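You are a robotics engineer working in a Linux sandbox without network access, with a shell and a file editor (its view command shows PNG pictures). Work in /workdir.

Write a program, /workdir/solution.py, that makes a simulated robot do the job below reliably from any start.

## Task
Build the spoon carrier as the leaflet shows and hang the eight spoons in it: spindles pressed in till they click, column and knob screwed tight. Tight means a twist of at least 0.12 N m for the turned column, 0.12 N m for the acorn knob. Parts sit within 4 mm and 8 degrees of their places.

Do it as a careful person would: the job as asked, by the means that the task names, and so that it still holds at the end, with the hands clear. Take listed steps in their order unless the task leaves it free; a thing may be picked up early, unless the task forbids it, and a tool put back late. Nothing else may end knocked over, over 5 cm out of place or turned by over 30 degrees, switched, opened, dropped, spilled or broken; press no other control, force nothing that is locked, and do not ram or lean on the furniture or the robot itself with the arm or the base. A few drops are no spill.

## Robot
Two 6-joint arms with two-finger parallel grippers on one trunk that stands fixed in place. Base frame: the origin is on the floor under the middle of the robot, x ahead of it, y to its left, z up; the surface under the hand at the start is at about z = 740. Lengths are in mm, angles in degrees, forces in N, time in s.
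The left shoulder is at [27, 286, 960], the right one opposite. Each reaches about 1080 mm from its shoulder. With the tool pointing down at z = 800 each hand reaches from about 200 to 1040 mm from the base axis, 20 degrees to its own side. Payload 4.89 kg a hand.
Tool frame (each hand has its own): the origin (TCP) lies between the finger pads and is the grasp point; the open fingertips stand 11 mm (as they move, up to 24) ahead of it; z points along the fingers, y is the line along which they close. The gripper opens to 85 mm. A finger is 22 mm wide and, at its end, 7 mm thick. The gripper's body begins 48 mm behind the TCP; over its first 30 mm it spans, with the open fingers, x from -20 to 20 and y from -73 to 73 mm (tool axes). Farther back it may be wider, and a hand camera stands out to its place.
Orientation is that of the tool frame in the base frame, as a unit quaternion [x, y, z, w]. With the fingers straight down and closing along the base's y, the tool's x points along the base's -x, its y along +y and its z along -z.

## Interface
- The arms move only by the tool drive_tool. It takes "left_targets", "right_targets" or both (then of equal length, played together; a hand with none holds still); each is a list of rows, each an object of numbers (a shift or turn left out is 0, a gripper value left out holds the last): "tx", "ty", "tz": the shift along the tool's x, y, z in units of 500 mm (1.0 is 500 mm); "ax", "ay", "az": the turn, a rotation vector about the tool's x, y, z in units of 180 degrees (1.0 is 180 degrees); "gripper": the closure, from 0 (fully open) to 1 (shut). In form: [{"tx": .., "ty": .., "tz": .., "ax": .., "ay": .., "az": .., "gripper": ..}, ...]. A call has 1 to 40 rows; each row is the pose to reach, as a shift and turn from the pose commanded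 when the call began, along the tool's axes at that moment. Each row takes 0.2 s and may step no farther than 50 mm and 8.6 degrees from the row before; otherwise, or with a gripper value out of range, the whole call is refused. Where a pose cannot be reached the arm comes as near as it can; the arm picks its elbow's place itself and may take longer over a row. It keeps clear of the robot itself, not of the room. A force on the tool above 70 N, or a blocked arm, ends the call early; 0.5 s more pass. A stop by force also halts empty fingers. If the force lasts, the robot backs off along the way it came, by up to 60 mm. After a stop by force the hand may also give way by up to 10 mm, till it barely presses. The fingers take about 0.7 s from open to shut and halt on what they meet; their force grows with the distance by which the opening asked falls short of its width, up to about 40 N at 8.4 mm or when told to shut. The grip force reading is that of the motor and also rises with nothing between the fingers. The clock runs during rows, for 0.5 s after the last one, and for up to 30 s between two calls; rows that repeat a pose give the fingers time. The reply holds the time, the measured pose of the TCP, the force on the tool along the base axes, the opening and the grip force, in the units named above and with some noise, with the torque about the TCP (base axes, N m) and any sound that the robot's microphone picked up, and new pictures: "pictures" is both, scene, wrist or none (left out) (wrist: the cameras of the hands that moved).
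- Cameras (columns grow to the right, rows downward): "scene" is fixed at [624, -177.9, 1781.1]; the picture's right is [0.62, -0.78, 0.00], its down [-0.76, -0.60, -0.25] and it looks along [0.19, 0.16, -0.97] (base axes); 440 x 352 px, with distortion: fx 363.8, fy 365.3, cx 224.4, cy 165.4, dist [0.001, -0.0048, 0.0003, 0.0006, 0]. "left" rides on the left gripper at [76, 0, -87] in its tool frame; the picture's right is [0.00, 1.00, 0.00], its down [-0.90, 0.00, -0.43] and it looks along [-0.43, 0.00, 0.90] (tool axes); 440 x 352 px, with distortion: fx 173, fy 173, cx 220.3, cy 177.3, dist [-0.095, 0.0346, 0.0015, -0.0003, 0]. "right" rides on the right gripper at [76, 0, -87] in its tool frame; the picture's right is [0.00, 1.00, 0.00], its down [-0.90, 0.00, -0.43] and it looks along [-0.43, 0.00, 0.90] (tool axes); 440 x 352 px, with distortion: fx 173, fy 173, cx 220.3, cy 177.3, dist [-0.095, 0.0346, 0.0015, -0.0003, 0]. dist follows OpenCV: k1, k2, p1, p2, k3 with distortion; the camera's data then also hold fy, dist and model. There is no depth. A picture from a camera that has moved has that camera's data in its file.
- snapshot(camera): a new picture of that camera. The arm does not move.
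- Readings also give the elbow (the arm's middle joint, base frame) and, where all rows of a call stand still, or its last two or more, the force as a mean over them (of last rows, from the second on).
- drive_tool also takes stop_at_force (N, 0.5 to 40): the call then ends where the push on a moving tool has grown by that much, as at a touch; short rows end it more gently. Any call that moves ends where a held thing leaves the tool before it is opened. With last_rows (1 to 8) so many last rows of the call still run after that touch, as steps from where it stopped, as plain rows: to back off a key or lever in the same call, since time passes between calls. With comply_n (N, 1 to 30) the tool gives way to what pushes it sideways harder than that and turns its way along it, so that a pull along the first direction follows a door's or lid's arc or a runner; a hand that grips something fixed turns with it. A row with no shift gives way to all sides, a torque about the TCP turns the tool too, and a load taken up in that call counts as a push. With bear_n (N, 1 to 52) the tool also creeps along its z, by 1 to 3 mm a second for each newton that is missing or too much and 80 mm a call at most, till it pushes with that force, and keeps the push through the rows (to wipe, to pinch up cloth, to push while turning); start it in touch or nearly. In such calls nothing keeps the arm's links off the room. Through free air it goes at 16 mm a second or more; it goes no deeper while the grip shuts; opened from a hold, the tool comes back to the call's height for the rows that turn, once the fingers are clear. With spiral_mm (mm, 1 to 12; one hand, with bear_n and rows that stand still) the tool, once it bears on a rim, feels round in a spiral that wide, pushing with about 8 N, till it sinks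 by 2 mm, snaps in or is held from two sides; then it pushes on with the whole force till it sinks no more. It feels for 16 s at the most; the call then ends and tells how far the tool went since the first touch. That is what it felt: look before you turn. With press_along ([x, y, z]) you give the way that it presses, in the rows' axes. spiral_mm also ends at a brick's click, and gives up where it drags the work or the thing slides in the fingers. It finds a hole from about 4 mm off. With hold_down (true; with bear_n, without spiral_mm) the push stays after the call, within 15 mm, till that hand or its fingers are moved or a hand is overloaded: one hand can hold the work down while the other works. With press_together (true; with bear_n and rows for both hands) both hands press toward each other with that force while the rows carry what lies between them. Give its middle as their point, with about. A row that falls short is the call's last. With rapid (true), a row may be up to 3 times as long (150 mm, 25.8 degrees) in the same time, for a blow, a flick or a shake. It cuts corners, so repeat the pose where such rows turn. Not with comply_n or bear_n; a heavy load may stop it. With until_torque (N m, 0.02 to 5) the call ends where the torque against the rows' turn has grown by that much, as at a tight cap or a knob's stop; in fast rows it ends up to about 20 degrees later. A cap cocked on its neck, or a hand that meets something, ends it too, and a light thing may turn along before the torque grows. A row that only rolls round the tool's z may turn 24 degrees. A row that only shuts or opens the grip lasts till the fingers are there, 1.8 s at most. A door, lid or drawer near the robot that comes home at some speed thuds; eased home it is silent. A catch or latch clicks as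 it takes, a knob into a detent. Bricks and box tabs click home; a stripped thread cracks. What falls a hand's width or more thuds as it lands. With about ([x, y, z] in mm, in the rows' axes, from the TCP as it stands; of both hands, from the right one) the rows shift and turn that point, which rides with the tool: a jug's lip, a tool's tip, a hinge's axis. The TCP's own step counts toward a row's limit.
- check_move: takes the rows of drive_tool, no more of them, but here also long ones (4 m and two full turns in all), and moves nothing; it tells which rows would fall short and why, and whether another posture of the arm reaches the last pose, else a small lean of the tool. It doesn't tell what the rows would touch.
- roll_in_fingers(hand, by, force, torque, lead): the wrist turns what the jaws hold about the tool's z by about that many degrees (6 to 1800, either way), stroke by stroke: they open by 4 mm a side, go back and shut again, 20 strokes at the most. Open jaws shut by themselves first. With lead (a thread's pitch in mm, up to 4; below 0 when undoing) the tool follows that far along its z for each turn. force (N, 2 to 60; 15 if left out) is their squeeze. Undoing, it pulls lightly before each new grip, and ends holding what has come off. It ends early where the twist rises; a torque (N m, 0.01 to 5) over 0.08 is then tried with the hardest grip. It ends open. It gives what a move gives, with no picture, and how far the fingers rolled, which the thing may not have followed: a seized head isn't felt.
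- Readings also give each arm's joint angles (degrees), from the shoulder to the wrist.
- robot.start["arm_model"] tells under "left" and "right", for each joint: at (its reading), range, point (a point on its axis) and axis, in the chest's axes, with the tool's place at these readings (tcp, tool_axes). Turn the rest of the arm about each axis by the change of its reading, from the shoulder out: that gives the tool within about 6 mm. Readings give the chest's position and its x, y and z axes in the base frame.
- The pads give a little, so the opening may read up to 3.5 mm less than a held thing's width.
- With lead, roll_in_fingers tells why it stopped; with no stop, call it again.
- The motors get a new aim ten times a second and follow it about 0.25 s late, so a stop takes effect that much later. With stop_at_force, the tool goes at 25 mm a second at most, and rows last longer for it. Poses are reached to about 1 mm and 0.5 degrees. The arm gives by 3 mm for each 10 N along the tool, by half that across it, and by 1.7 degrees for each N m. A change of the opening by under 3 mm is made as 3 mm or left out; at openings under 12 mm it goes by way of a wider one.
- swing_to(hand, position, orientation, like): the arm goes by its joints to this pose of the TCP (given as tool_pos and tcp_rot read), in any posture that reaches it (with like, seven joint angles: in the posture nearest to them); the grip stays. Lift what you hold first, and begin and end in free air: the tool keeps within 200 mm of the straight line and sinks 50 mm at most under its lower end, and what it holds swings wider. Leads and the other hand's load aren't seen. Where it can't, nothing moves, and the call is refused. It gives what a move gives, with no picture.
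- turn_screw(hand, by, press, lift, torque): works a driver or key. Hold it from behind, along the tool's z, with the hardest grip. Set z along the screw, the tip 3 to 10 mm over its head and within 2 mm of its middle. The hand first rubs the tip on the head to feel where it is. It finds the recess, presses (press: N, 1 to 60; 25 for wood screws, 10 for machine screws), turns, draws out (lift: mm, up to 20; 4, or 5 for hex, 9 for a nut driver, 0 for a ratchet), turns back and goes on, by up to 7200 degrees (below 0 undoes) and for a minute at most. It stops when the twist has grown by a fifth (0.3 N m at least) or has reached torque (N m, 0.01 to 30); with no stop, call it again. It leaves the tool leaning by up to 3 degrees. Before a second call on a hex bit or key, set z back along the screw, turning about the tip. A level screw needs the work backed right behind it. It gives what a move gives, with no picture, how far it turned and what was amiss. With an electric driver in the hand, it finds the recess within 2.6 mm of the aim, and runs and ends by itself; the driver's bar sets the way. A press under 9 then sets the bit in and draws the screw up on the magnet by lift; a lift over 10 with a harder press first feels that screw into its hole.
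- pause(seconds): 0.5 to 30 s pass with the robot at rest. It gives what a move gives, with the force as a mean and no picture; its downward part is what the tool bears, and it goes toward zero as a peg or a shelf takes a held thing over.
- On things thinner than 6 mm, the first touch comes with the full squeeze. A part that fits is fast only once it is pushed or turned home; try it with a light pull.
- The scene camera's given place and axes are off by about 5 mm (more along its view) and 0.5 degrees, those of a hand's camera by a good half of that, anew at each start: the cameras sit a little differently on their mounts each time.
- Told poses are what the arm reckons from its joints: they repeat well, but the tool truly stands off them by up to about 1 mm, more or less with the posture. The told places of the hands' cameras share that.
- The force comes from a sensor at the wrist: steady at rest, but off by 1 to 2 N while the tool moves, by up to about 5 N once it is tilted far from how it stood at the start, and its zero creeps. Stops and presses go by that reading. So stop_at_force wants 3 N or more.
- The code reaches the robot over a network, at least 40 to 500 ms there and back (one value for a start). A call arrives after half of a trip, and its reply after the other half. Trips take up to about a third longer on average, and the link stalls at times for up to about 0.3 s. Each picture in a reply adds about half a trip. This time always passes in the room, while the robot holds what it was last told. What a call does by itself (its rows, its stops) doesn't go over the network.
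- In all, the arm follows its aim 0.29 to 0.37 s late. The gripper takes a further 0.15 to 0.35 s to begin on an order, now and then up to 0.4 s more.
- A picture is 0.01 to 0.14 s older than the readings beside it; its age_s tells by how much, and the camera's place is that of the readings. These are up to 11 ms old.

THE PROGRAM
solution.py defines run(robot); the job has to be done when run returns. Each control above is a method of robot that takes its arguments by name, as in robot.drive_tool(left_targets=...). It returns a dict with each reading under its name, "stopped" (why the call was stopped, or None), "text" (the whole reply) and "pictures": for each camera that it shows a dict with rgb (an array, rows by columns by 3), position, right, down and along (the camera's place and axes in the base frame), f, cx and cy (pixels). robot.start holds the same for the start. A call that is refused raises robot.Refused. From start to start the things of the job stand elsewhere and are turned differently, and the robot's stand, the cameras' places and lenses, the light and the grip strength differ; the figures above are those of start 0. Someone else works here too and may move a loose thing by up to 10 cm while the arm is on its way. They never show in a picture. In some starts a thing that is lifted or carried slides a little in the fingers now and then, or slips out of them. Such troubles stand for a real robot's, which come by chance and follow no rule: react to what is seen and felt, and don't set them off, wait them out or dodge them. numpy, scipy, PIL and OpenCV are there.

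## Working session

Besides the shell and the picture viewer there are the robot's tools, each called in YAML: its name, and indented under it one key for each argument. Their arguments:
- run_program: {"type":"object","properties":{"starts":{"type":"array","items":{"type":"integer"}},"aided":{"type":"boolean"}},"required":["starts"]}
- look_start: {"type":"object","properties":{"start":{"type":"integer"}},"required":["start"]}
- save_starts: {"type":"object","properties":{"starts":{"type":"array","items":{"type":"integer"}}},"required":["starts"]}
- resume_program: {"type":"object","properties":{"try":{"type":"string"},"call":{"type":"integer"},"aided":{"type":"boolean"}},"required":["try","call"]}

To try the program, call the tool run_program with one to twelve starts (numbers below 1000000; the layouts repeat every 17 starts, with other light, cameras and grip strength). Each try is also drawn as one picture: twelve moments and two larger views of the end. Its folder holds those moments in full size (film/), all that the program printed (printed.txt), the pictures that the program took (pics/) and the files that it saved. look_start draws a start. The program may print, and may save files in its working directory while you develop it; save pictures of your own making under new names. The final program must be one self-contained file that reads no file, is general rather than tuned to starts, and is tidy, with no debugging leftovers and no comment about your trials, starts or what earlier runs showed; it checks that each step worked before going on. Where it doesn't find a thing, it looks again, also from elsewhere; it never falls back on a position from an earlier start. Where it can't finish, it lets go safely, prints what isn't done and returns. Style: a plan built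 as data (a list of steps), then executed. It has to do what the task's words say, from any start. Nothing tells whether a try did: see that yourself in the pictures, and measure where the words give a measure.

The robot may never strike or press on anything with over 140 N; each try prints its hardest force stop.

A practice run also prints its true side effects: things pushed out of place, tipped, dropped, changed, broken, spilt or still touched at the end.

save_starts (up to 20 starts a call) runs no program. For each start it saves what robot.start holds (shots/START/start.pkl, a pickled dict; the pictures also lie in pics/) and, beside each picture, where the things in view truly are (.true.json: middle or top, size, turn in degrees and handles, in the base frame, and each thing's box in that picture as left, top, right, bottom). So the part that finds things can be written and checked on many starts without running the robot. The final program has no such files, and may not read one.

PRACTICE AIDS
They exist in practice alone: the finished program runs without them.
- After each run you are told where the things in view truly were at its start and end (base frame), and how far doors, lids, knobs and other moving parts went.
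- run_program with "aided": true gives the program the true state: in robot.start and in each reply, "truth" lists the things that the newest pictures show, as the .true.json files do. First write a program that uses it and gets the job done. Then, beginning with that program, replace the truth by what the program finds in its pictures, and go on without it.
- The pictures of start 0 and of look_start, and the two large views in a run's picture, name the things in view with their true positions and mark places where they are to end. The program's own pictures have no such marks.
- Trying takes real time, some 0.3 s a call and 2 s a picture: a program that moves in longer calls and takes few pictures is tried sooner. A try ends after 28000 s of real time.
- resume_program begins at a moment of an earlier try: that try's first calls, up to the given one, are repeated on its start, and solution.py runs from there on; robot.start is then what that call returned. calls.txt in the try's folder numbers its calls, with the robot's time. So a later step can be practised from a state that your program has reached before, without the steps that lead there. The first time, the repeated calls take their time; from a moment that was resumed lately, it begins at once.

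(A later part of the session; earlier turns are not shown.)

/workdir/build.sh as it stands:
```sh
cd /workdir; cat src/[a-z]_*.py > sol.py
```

```bash
cd /workdir; cat src/g_arm.py; sed -n 1,200p src/h_job.py
```

```text
# ---------------------------------------------------------------- moving

YIELD = 0.35  # How far the arm gives for each newton.


class Arm:
    """One arm with its gripper and camera."""

    def __init__(self, robot, name, world):
        self.robot, self.name, self.world = robot, name, world
        self.reply, self.sounds = robot.start, ""
        self.trim, self.table_colour, self.overviews = np.zeros(6), np.full(3, 130.0), []
        self.home = pose((430, 520 * HANDS[name], 1060)) @ DOWN

    def reading(self, name):
        return np.array(self.reply[f"{self.name}_{name}"], float)

    @property
    def pose(self):
        return pose(self.reading("tool_pos"), Rotation.from_quat(self.reading("tcp_rot")).as_matrix())

    @property
    def gap(self):
        return float(self.reading("finger_gap"))

    @property
    def held(self):
        return next((thing for thing in self.world.things if thing.holder is self), None)

    @property
    def clicked(self):
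        return "snap" in self.sounds or "click" in self.sounds

    def call(self, control, **arguments):
        """Runs a control and returns why it was stopped, if it was."""
        part = self.held
        try:
            self.reply = getattr(self.robot, control)(**arguments)
        except self.robot.Refused as refusal:
            raise Trouble(f"{control} was refused: {refusal}") from None
        self.sounds += str(self.reply.get("heard") or "")
        if part is not None and (self.gap < 3 or "left the tool" in (self.reply["stopped"] or "")):
            part.put(shift(Z, TABLE - apply(part.pose, part.kind.points)[:, 2].min()) @ part.pose, lost=True)
            raise Trouble(f"the {part.kind.name} slipped out of the fingers")
        return self.reply["stopped"]

    def drive(self, poses, gap=None, **options):
        for first in range(0, len(poses), 21):
            steps = inverse(self.pose) @ np.array(poses[first:first + 21])
            rows = [dict(zip(("tx", "ty", "tz", "ax", "ay", "az"), map(float, row)))
                    for row in np.c_[at(steps) / 500, rotation_vector(steps) / 180]]
            if gap is not None:
                rows = [dict(row, gripper=1 - gap / 85) for row in rows]
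            stopped = self.call("drive_tool", **{f"{self.name}_targets": rows}, **options)
            if stopped:
                return stopped

    def arrive(self, poses, gap=None):
        """Follows poses to their end; if it is held up, it goes back a little and doubts what stands near."""
        way = np.array([self.pose, *poses])
        if not self.drive(poses, gap) and norm(at(self.pose) - at(way[-1])) > 3:
            self.drive(between(self.name, self.pose, way[-1], 20, 6))
        if norm(at(self.pose) - at(way[-1])) > 6:
            for thing in map(self.world.one, (RACK, BLOCK, FOOT) if self.world.things else ()):
                thing.lost |= thing.holder is None and bool(norm(thing.middle - at(self.pose)) < 350)
            reached = norm(at(way) - at(self.pose)).argmin()
            self.drive(between(self.name, self.pose, way[max(reached - 3, 0)], 20, 6))
            raise Trouble(f"the {self.name} arm was held up on its way")

    def line(self, goal, stride=25):
        self.arrive([*between(self.name, self.pose, goal, stride, 6), goal])

    def travel(self, goal, gap=None):
        """Goes through free air; the fingers narrow on the way, but widen only at its end."""
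        widen = gap is not None and gap > self.gap + 2
        on_the_way = None if widen else gap
        rows = self.world.route(self.name, self.pose, goal, self.gap if on_the_way is None else gap, self.held)
        self.arrive(rows, on_the_way)
        if widen:
            self.grip(gap)

    def feel(self, poses, force):
        """Follows poses until something is touched; tells whether that happened."""
        return bool(self.drive(poses, stop_at_force=force))

    def lower(self, way, force=4):
        """Goes straight down till something is touched, by that way at the most."""
        return self.feel(shift(Z, -np.r_[np.arange(0, way, 3), way, way]) @ self.pose, force)

    def bear(self, force, rows, **options):
        """Pushes down with a force and eases off again."""
        if not self.drive([self.pose] * rows, bear_n=force, press_along=(-self.pose[2, :3]).tolist(), **options):
            self.drive([shift(Z, YIELD * force) @ self.pose] * 2)

    def grip(self, gap):
        self.drive([self.pose], gap)

    def back_off(self):
        self.line(self.pose @ shift(Z, -BACK_OFF), 16)

    def release(self, gap):
        self.grip(gap)
        self.back_off()

    def look(self):
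        picture = self.robot.snapshot(camera=self.name)["pictures"][self.name]
        return View(picture, self.pose, self.gap, self.trim, self.table_colour)

    def calibrated(self, views):
        """The same views with this camera's colour and mounting, which its first overviews tell."""
        def renewed(views):
            return [View(view.picture, view.tool, view.gap, self.trim, self.table_colour) for view in views]

        if not self.trim.any():
            self.overviews += views
            self.table_colour = table_colour(np.concatenate([view.colours for view in self.overviews]))
            self.trim = calibrate(renewed(self.overviews))
        return renewed(views)


class Cell:
    """Both arms and what they know; one arm works while the other waits at its home."""

    def __init__(self, robot):
        self.world = World()
        self.arms = {name: Arm(robot, name, self.world) for name in HANDS}
        self.arm = self.arms["left"]

    def use(self, hand):
        for arm in self.arms.values():
            if arm.name != hand and norm(at(arm.pose) - at(arm.home)) > 20:
                arm.travel(arm.home)
        self.arm = self.arms.get(hand, self.arm)
        return self.arm

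    def use_nearest(self, thing):
        if self.arm.held is not None:
            return self.arm
        return self.use(min(HANDS, key=lambda h: norm(thing.middle - shoulder(h)) - 60 * (h == self.arm.name)))


# ---------------------------------------------------------------- looking

WHOLE_TABLE = np.array([620, 1130, -600, 680])

# For the left hand's camera, mirrored for the right: its place, and the tool's heading and lean.
OVERVIEWS = [((700, 260, 1090), 0, 8), ((840, 300, 1120), -95, 22), ((850, 150, 1130), -150, 10),
             ((830, 130, 1060), 80, 22)]


def overview(cell):
    """Pictures of the whole table from both hands, from other places each time."""
    views = []
    for hand in sorted(HANDS, key=lambda hand: hand != cell.arm.name):
        arm, side, own = cell.use(hand), HANDS[hand], []
        for place, heading, lean in OVERVIEWS:
            place = np.multiply(place, (1, side, 1)) + RANDOM.uniform((-60, -60, 0), (0, 60, 18)) * bool(arm.overviews)
            tool = pose(place) @ turn(Z, heading * side) @ turn(Y, lean) @ DOWN @ pose(-CAMERA)
            if np.isfinite(cell.world.price(hand, tool[None, None], 85, wanted=20)[0]):
                arm.travel(tool, 85)
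                own.append(arm.look())
        views += arm.calibrated(own)
    return views


def survey(cell):
    """Finds all the things on the table."""
    views, things = overview(cell), []
    for kind in (LEAFLET, RACK, BLOCK, SLOTTED, SMALL, FOOT, COLUMN, KNOB):
        T, score = search(kind, views, things, (880, 1220, -400, 400) if kind is LEAFLET else WHOLE_TABLE, kind.rests)
        if score < kind.sure:
            raise Trouble(f"the {kind.name} wasn't found")
        if kind is BLOCK:
            spindles = [Layer("boxwood", moved(SPINDLE.pieces, *SUPPLY[SPINDLE][1]))]
            T = max(T, T @ turn(Z, 180), key=lambda T: fit(spindles, T, views, (1, 1, 0, 0, 0, 0), T)[1])
        things.append(Thing(kind, T))
    cell.world.front, cell.world.things = front_edge(views, things), things
    for kind, (holder, places, *_) in SUPPLY.items():
        things += [Thing(kind, local, cell.world.one(holder)) for local in places]


def on_top(kind, views, others, area):
    """Fits of a part that lies on top of one of the holders or wheels."""
    for base in others:
        outline = apply(base.pose, base.kind.points)[:, :2]
        low, high = np.maximum(outline.min(0), area[::2]), np.minimum(outline.max(0), area[1::2])
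        if base.kind in (BLOCK, RACK, SLOTTED, SMALL) and (high > low + 6).all():
            height = at(base.pose)[2] + base.kind.solids[0][4] - TABLE
            T, score = search(kind, views, [other for other in others if other is not base], np.c_[low, high].ravel(),
                              shift(Z, height) @ kind.rests, [base])
            if distance([base], at(T @ kind.middle) - 10 * Z, 5) < 5:
                yield T, score


def can_rest(kind, T, others):
    """Tells whether a free fit is credible: not sunk into the table, and askew only with something to lean on."""
    points = apply(T, kind.points)
    stands = upright(T) and upright(kind.rests[0])
    return points[:, 2].min() > TABLE - 7 and not (stands and distance(others, points, 9).min() > 8)


def locate(world, thing, views, area):
    """The best account that the pictures give of a thing: its score, its pose, and its seat if it fell into one."""
    kind = thing.kind
    known = [other for other in world.without(thing) if not other.lost]
    family = [other for other in known if other.root is thing.root]
    others = [other for other in known if other not in family]
    alike = [other for other in others if other.kind.material in (kind.material, "paper")]
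    views = [view.without(alike) for view in views]
    rests = kind.rests if thing.holder is None else [shift(Z, at(thing.local)[2])]
    fits = [search(kind, views, others, area, rests, family)]
    loose = kind in ASSEMBLY and thing.holder is None
    if loose and kind in SUPPLY:
        fits += on_top(kind, views, others, area)
    accounts = [(score, T, None) for T, score in fits]
    if loose:
        guesses = [T for T, _ in fits] + [thing.pose] + (rods(kind, views, area) if kind.slender else [])
        fits = [fit_freely(kind, guess, views, others) for guess in guesses]
        if kind is SPOON:
            fits.append(fit_freely(kind, max(fits, key=lambda f: f[1])[0] @ turn(Z, 180), views, others))
        accounts += [((0.85 if can_rest(kind, T, others) else 0.6) * score - 0.02, T, None) for T, score in fits]
        for seat in world.seats(ASSEMBLY, kind) + (world.seats(SUPPLY, kind) if kind in SUPPLY else []):
            if thing.lost and norm((at(seat.pose) - thing.middle)[:2]) < 60:
                for guess in seat.pose @ turn(Z, [-15, 0, 15] if kind.period == 45 else [0]):
                    T, score = fit(kind.layers, guess, views, (1.5, 1.5, 2, 1.5, 1.5, kind.slack[5]), guess, others)
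                    accounts.append((score, T, seat))
    if kind.slender:
        accounts = [(score * min(filled(kind, T, views, others) / 0.75, 1) ** 2, T, seat)
                    for score, T, seat in accounts]
    return max(((score * (world.inland(at(T @ kind.middle)) > 4), T, seat) for score, T, seat in accounts),
               key=lambda account: account[0])


def find(cell, thing, arm=None):
    """Measures a thing from close by; if it isn't there, looks around it and then over the whole table."""
    world, arm, views = cell.world, arm or cell.use_nearest(thing), []
    wanted = 3 if thing.kind in SUPPLY or thing.lost else 2
    for _ in range(14):
        arm.travel(viewpoint(world, arm.name, arm.pose, thing, views, arm.held), 85 if arm.held is None else None)
        views.append(arm.look())
        if len(views) < wanted:
            continue
        before = thing.middle
        score, T, seat = locate(world, thing, views[-4:], np.repeat(before[:2], 2) + (-140, 140, -140, 140))
        if score >= thing.kind.sure and seat is not None:
            return thing.put(seat.pose if thing.kind in SUPPLY else T, seat.holder)
        if score >= thing.kind.sure:
            world.update(thing, T)
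            if norm(thing.middle - before) < 30:
                thing.lost = False
                return
            views = []
        elif len(views) > 4 and arm.held is None:
            score, T, _ = locate(world, thing, overview(cell), WHOLE_TABLE)
            if score >= 0.6 * thing.kind.sure:
                world.update(thing, T)
            arm, views = cell.use_nearest(thing), []
    thing.lost = True
    raise Trouble(f"the {thing.kind.name} wasn't found")


def confirm(world, thing, view):
    """Tells whether one picture shows a thing about where it was, and corrects its pose."""
    kind = thing.kind
    spoons = [spoon for spoon in world.all(SPOON) if spoon.holder is thing and kind is RACK]
    bowls = [Layer("boxwood", moved([BOWL], *[spoon.local for spoon in spoons]), weight=2)] if spoons else []
    exact = kind in DISCS or bool(bowls)
    slack = np.multiply(kind.slack, (1, 1, 0, 0, 0, 1)).clip(0, 7 if exact else 1.5)
    T, score = fit(kind.layers + bowls, thing.pose, [view], slack, pose(thing.middle), world.without(thing, *spoons))
    if score < 0.8 * kind.sure or norm(at(T @ kind.middle) - thing.middle) > 12:
        thing.lost = True
    elif exact:
        world.update(thing, T)
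    return not thing.lost


# ---------------------------------------------------------------- handling

def close_on(arm, part, tool, hold):
    """Brings the open fingers around a part and shuts them; for a thin one that lies, they first feel the ground."""
    arm.line(tool @ shift(Z, -BACK_OFF + 6))
    if arm.feel(tool @ shift(Z, np.r_[np.linspace(6 - BACK_OFF, 0, 10), 0]), 7) and norm(at(arm.pose) - at(tool)) > 3:
        problem = "the fingers met something on their way to"
    else:
        if part.kind in SUPPLY and abs(part.pose[2, 2]) < 0.1 and arm.lower(3):
            arm.drive([arm.pose @ shift(Z, fingertip(hold.opening) - fingertip(hold.width) - 0.3)] * 2)
        arm.grip(0)
        if abs(arm.gap - hold.width) < 4:
            return
        problem = "the fingers didn't close properly on"
        arm.grip(hold.opening)
    arm.back_off()
    part.root.lost = True
    part.put(part.pose, lost=True)
    raise Trouble(f"{problem} the {part.kind.name}")


def pick(arm, move):
    part, hold, origin = move.part, move.grasp, seat_of(move.part)
    arm.travel(part.pose @ move.take @ hold.pose @ shift(Z, -BACK_OFF), hold.opening)
    if not confirm(arm.world, part.root, arm.look()):
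        raise Trouble(f"the {part.root.kind.name} isn't where it was")
    close_on(arm, part, part.pose @ move.take @ hold.pose, hold)
    local = inverse(arm.pose) @ part.pose @ move.take
    part.local, part.holder = shift(Y, -at(local @ hold.pose)[1]) @ local, arm
    arm.line(shift(Z, origin.rise) @ arm.pose, 14)


def settle(arm, tool, seat):
    """Lowers the held part by feel till the tool is at a pose; where the part lands on a rim, feels for the hole."""
    def above():
        return at(arm.pose)[2] - at(tool)[2]

    arm.line(shift(Z, seat.depth + 11) @ tool, 18)
    for _ in range(4):
        touched, rim = arm.lower(max(above(), 0) + 7), above()
        if not touched or rim < seat.play or arm.held.kind is SPOON:
            return (touched or seat.sink > 0) and rim < seat.play
        arm.bear(8, 2, spiral_mm=4)
        if above() > rim - 3:
            break
    return False


def press(arm, forces):
    """Presses the gripped spindle harder and harder till it clicks."""
    for force in forces:
        if not arm.clicked:
            arm.bear(force, 7)
    return arm.clicked


def place(cell, seat, give, hold):
    """Sets the held part into a seat and lets go; where it doesn't go in, it tries on either side of that spot."""
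    arm, world = cell.arm, cell.world
    part = arm.held
    watch = seat.holder is not None and part.kind in SUPPLY and slant(-(seat.pose @ hold.pose)[:3, 2]) < 45
    offsets = [(0, 0), (0, 0), (3.5, 0), (-3.5, 0)] + [(0, 3.5), (0, -3.5), (7, 0), (-7, 0)] * (part.kind is SPOON)
    for offset in offsets:
```

```bash
cd /workdir; sed -n 200,520p src/h_job.py
```

```text
    for offset in offsets:
        def tool():
            return seat.pose @ give @ pose((*offset, 0)) @ inverse(part.local)

        arm.travel(shift(Z, seat.rise) @ tool())
        if watch and not confirm(world, seat.holder, arm.look()):
            find(cell, seat.holder, arm)
            continue
        arm.line(shift(Z, seat.rise) @ tool())
        arm.sounds = ""
        seated = settle(arm, tool(), seat)
        if seat.in_carrier and part.kind is SPINDLE:
            part.pressed = press(arm, (20, 32, 44) if seated else (20,))
            if seated and not part.pressed:
                part.put(seat.pose, lost=True)
                arm.release(hold.opening)
                raise Trouble("the fingers slid down the spindle before it clicked")
            seated = part.pressed
        if seated and seat.holder is not None:
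            part.put(shift(Z, -seat.sink) @ seat.pose, seat.holder)
            return arm.release(hold.opening)
        if seated or not seat.in_carrier and offset == offsets[-1]:
            if not seated:
                arm.lower(40)
            part.put(part.pose, lost=not seated)
            return arm.release(hold.opening)
        arm.line(shift(Z, seat.rise) @ tool(), 14)
    raise Trouble(f"the {part.kind.name} didn't go into its place")


def drag(cell, part):
    """Pulls a part that the fingers can't get around into the open, under their shut tips."""
    hand, tool, pull = plan_drag(cell.world, part)
    arm = cell.use(hand)
    arm.travel(shift(Z, 6) @ tool @ shift(Z, -BACK_OFF), 0)
    arm.line(shift(Z, 6) @ tool, 14)
    part.lost, part.drags = True, part.drags + 1
    if arm.lower(12):
        start = arm.pose
        arm.feel(pose(np.linspace(0, 1, 20)[:, None] * pull - 2 * Z) @ start, 20)
        part.local = pose((at(arm.pose) - at(start)) * (1, 1, 0)) @ part.local
    arm.line(shift(Z, 8) @ arm.pose)
    arm.back_off()


def grip_in_carrier(cell, part, *holds):
    """Shuts the better placed hand on a mounted part, with room to turn it; returns its arm."""
    world, turns, options = cell.world, part.kind.turns, []
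    for hand, hold in itertools.product(HANDS, holds):
        tools = (part.pose @ turns @ hold.pose)[:, None] @ shift(Z, np.linspace(0, -BACK_OFF, 4))
        turned = (part.pose @ turns @ turn(Z, -15) @ hold.pose)[:, None]
        costs = world.price(hand, np.concatenate([turned, tools], 1), hold.opening, [part], wanted=20)
        costs += hold.cost + 2 * (hand != cell.arm.name) + np.abs(posture(hand, tools[:, 0]).roll) / 50
        options.append((costs.min(), hand, hold, turns[costs.argmin()] @ hold.pose))
    cost, hand, hold, tool = min(options, key=lambda option: option[0])
    if not np.isfinite(cost):
        raise Trouble(f"no hand reaches the {part.kind.name} in the carrier")
    arm = cell.use(hand)
    arm.travel(part.pose @ tool @ shift(Z, -BACK_OFF), hold.opening)
    if not confirm(world, world.carrier(), arm.look()):
        raise Trouble("the carrier isn't where it was")
    close_on(arm, part, part.pose @ tool, hold)
    return arm


def move_carrier(cell, angle=0):
    """Lifts the carrier a little by the part that was screwed on last, and sets it on its site, turned by an angle."""
    world, foot = cell.world, cell.world.one(FOOT)
    part = (world.mounted(KNOB) or world.mounted(COLUMN))[0]
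    hold = FROM_ABOVE[part.kind]
    arm = grip_in_carrier(cell, part, hold)
    start = arm.pose
    goal = pose(world.site + 5 * Z) @ turn(Z, angle) @ pose(-at(foot.pose)) @ start
    arm.drive([shift(Z, 5) @ start] * 2)
    arm.feel([*between(arm.name, arm.pose, goal, 5, 4), goal, goal], 12)
    arm.lower(8)
    T = arm.pose @ inverse(start) @ foot.pose
    foot.put(pose((*at(T)[:2], TABLE)) @ turn(Z, bearing(T[:3, 0])))
    arm.release(hold.opening)
    find(cell, world.carrier())


def keep_site(cell, kind):
    """Before a part goes on, brings the carrier back if it was moved; tells whether it did so."""
    world = cell.world
    # While the knob is missing, the small wheel leaves nothing to lift the carrier by.
    if kind is KNOB or norm(at(world.one(FOOT).pose) - world.site) < 25:
        return False
    (set_foot if kind is COLUMN else move_carrier)(cell)
    return True


def make_way(cell, parts, seats):
    """For when no hand can bring a part to a seat: turns the carrier, or else drags the part into the open."""
    part = parts[0]
    angle = part.kind in SUPPLY and seats[0].in_carrier and plan_turn(cell.world, parts, seats, cell.arm.name)
    if angle:
        move_carrier(cell, angle)
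    elif part.holder is None:
        drag(cell, part)
        find(cell, part)
    else:
        raise Trouble(f"no way was found to take a {part.kind.name} to its place")


def carry(cell, parts, seats):
    """Brings one of the parts to one of the seats; first measures what the working hand hasn't seen yet."""
    world, kind, fresh = cell.world, parts[0].kind, set()
    for _ in range(16):
        if any(seat.in_carrier for seat in seats) and keep_site(cell, kind):
            fresh = set()
        move = plan_move(world, parts, seats, cell.arm.name)
        if move is None:
            make_way(cell, parts, seats)
            fresh = set()
            continue
        arm, part, seat = cell.use(move.hand), move.part, move.seat
        if part.holder is None and arm not in fresh:
            find(cell, part, arm)
            if seat.holder is not None:
                find(cell, world.carrier() if seat.in_carrier else seat.holder, cell.use(move.hand))
            fresh.add(arm)
        elif part.holder is not None and arm not in part.holder.seen_by:
            find(cell, part.holder, arm)
            part.holder.seen_by.add(arm)
        else:
            pick(arm, move)
            place(cell, seat, move.give, move.grasp)
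            if seat in seats:
                return
            parts, fresh = [part], set()
    raise Trouble(f"the {kind.name} didn't get to its place")


def mount(cell, kind, count=1):
    """Sees to it that so many parts of a kind sit in the carrier; a stray one goes first if a hand can take it."""
    world = cell.world
    while len(world.mounted(kind)) < count:
        seats = world.seats(ASSEMBLY, kind)
        stock = [part for part in world.all(kind) if part.holder is not None and part not in world.mounted(kind)]
        choices = [[part] for part in world.all(kind) if part.holder is None] + [stock] * bool(stock)
        ready = (parts for parts in choices if len(choices) == 1 or plan_move(world, parts, seats, cell.arm.name))
        carry(cell, next(ready, choices[0]), seats)


# ---------------------------------------------------------------- the steps of the job

LEAD = 1.25  # The pitch of both threads.
SNUG, TIGHT, FIRM = 0.14, 0.17, 0.21  # In N m; the task asks for 0.12.


def set_foot(cell):
    """Clears a site that both hands reach and sets the foot there."""
    world, foot = cell.world, cell.world.one(FOOT)
    world.site = choose_site(world)
    for part, near in in_the_way(world, world.site).items():
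        if near:
            carry(cell, [part], resting_places(world, part))
    if norm(at(foot.pose) - world.site) > 6:
        carry(cell, [foot], [Seat(None, pose(world.site))])
    # The slots are to lie on either side of the one heading that the wrist can't roll to.
    hand = min(HANDS, key=lambda hand: norm(world.one(RACK).middle - shoulder(hand)))
    roll = posture(hand, pose(world.site + 160 * Z) @ DOWN).roll
    foot.put(pose((*at(foot.pose)[:2], TABLE)) @ turn(Z, 22.5 - HANDS[hand] * roll))


def stand_knob(cell):
    """Stands the knob up near the site while the carrier isn't in the way, so that it can be taken from above."""
    knob = cell.world.one(KNOB)
    if upright(knob.pose):
        find(cell, knob)
    if not upright(knob.pose):
        carry(cell, [knob], free_spots(cell.world, knob, pose(), 12))


def run_down(arm, part, seated):
    """Spins the gripped part down its thread till it stops, or is well past where it should."""
    for _ in range(6):
        to_go = (at(part.local) - at(seated))[2] / LEAD * 360
        stopped = arm.call("roll_in_fingers", hand=arm.name, by=float(np.clip(to_go + 90, 180, 720)), lead=LEAD,
                           torque=SNUG, force=25)
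        part.local = shift(Z, -arm.reply["fingers rolled"] / 360 * LEAD) @ part.local
        if stopped or to_go < 0:
            return


def twist(arm, part):
    """Bears down, so that the foot can't spin, and turns slowly; tells whether the torque rose far enough."""
    arm.grip(0)
    axis, before = pose(at(part.pose)), arm.reading("ft_torque")[2]
    turns = axis @ turn(Z, -0.8 * np.arange(-2, 19).clip(0)) @ inverse(axis)
    stopped = arm.drive(turns @ shift(Z, -4) @ arm.pose, until_torque=FIRM)
    if stopped:
        return "torque grew" in stopped
    torque = arm.reading("ft_torque")[2] - before
    arm.drive([shift(Z, 3) @ arm.pose] * 2)
    return torque > TIGHT


def screw_on(cell, kind, turns):
    """Stands the column or the knob on its thread and screws it tight."""
    mount(cell, kind)
    part, hold = cell.world.one(kind), FROM_ABOVE[kind]
    seated = ASSEMBLY[kind][1][0] @ shift(Z, -turns * LEAD)
    arm = grip_in_carrier(cell, part, hold)
    run_down(arm, part, seated)
    if kind is COLUMN:
        arm.release(hold.opening)
        hold = BY_THE_BELLY
        arm = grip_in_carrier(cell, part, hold)
    tight = twist(arm, part)
    arm.release(hold.opening)
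    if not tight:
        raise Trouble(f"the {kind.name} didn't get tight")
    part.local = seated


def press_in(cell, count):
    """Mounts so many spindles; one that stands in its hole without a click gets more force than any of them takes."""
    mount(cell, SPINDLE, count)
    for part in cell.world.mounted(SPINDLE):
        if not part.pressed:
            arm = grip_in_carrier(cell, part, *BY_THE_PIN)
            arm.sounds = ""
            press(arm, (20, 35, 50))
            part.pressed = True
            arm.release(BY_THE_PIN[0].opening)


def clear_hands(cell):
    cell.use(None)


def set_down(cell):
    """Puts the held part in a place where it can wait."""
    world, arm, part = cell.world, cell.arm, cell.arm.held
    hold = Grasp(inverse(part.local), arm.gap, min(arm.gap + 13, 85))
    seats = resting_places(world, part)
    costs, turns = handling(world, part.kind, seats, [part], [hold], [arm.name])
    if not np.isfinite(costs.min()):
        raise Trouble(f"there is nowhere to set down the {part.kind.name}")
    place(cell, seats[costs.argmin()], part.kind.turns[turns.flat[costs.argmin()]], hold)


def recover(cell):
    """After a mishap: sets down what is held and looks for what isn't where it was."""
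    if cell.arm.held is not None:
        set_down(cell)
    for thing in cell.world.things:
        if thing.lost and (thing.kind is FOOT or thing.kind in SUPPLY):
            find(cell, cell.world.carrier())
        if thing.lost:
            find(cell, thing)


def lower_and_open(cell):
    arm = cell.arm
    arm.lower(at(arm.pose)[2] - TABLE - 10)
    arm.held.put(arm.held.pose)
    arm.release(min(arm.gap + 16, 85))


def let_go(cell):
    """Sets down what is still held, or else lowers it till it touches, and takes both hands away."""
    for action in (set_down, lower_and_open, clear_hands):
        try:
            if cell.arm.held is not None or action is clear_hands:
                action(cell)
        except MISHAPS as trouble:
            print(f"While letting go: {trouble}.")


@dataclass
class Step:
    name: str
    action: object
    arguments: tuple = ()


PLAN = [
    Step("find the parts", survey),
    Step("set the foot where both hands reach it", set_foot),
    Step("stand the knob ready", stand_knob),
    Step("screw the column tight onto the foot", screw_on, (COLUMN, 4.0)),
    Step("slide the slotted wheel onto the column", mount, (SLOTTED,)),
    *[Step(f"press in spindle {n}", press_in, (n,)) for n in range(1, 9)],
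    Step("set the small wheel onto the spindles", mount, (SMALL,)),
    Step("screw the knob tight", screw_on, (KNOB, 6.4)),
    *[Step(f"hang spoon {n}", mount, (SPOON, n)) for n in range(1, 9)],
    Step("take the hands away", clear_hands),
]
ATTEMPTS = 10


def attempt(cell, step):
    """Carries out a step, again after a mishap; tells whether it was done."""
    for _ in range(ATTEMPTS):
        try:
            recover(cell)
            step.action(cell, *step.arguments)
            return True
        except MISHAPS as trouble:
            print(f"While trying to {step.name}: {trouble}.")
    return False


def run(robot):
    cell = Cell(robot)
    for index, step in enumerate(PLAN):
        if not attempt(cell, step):
            let_go(cell)
            print("Not done: " + "; ".join(step.name for step in PLAN[index:-1]) + ".")
            return
    print("The carrier is built and the eight spoons hang in it.")
```

```bash
cd /workdir; sh build.sh; cp sol.py solution.py; cp sol.py sol_final_a.py; grep -n "open(\|pickle\|truth" solution.py | head
```

```text
1756:def lower_and_open(cell):
```

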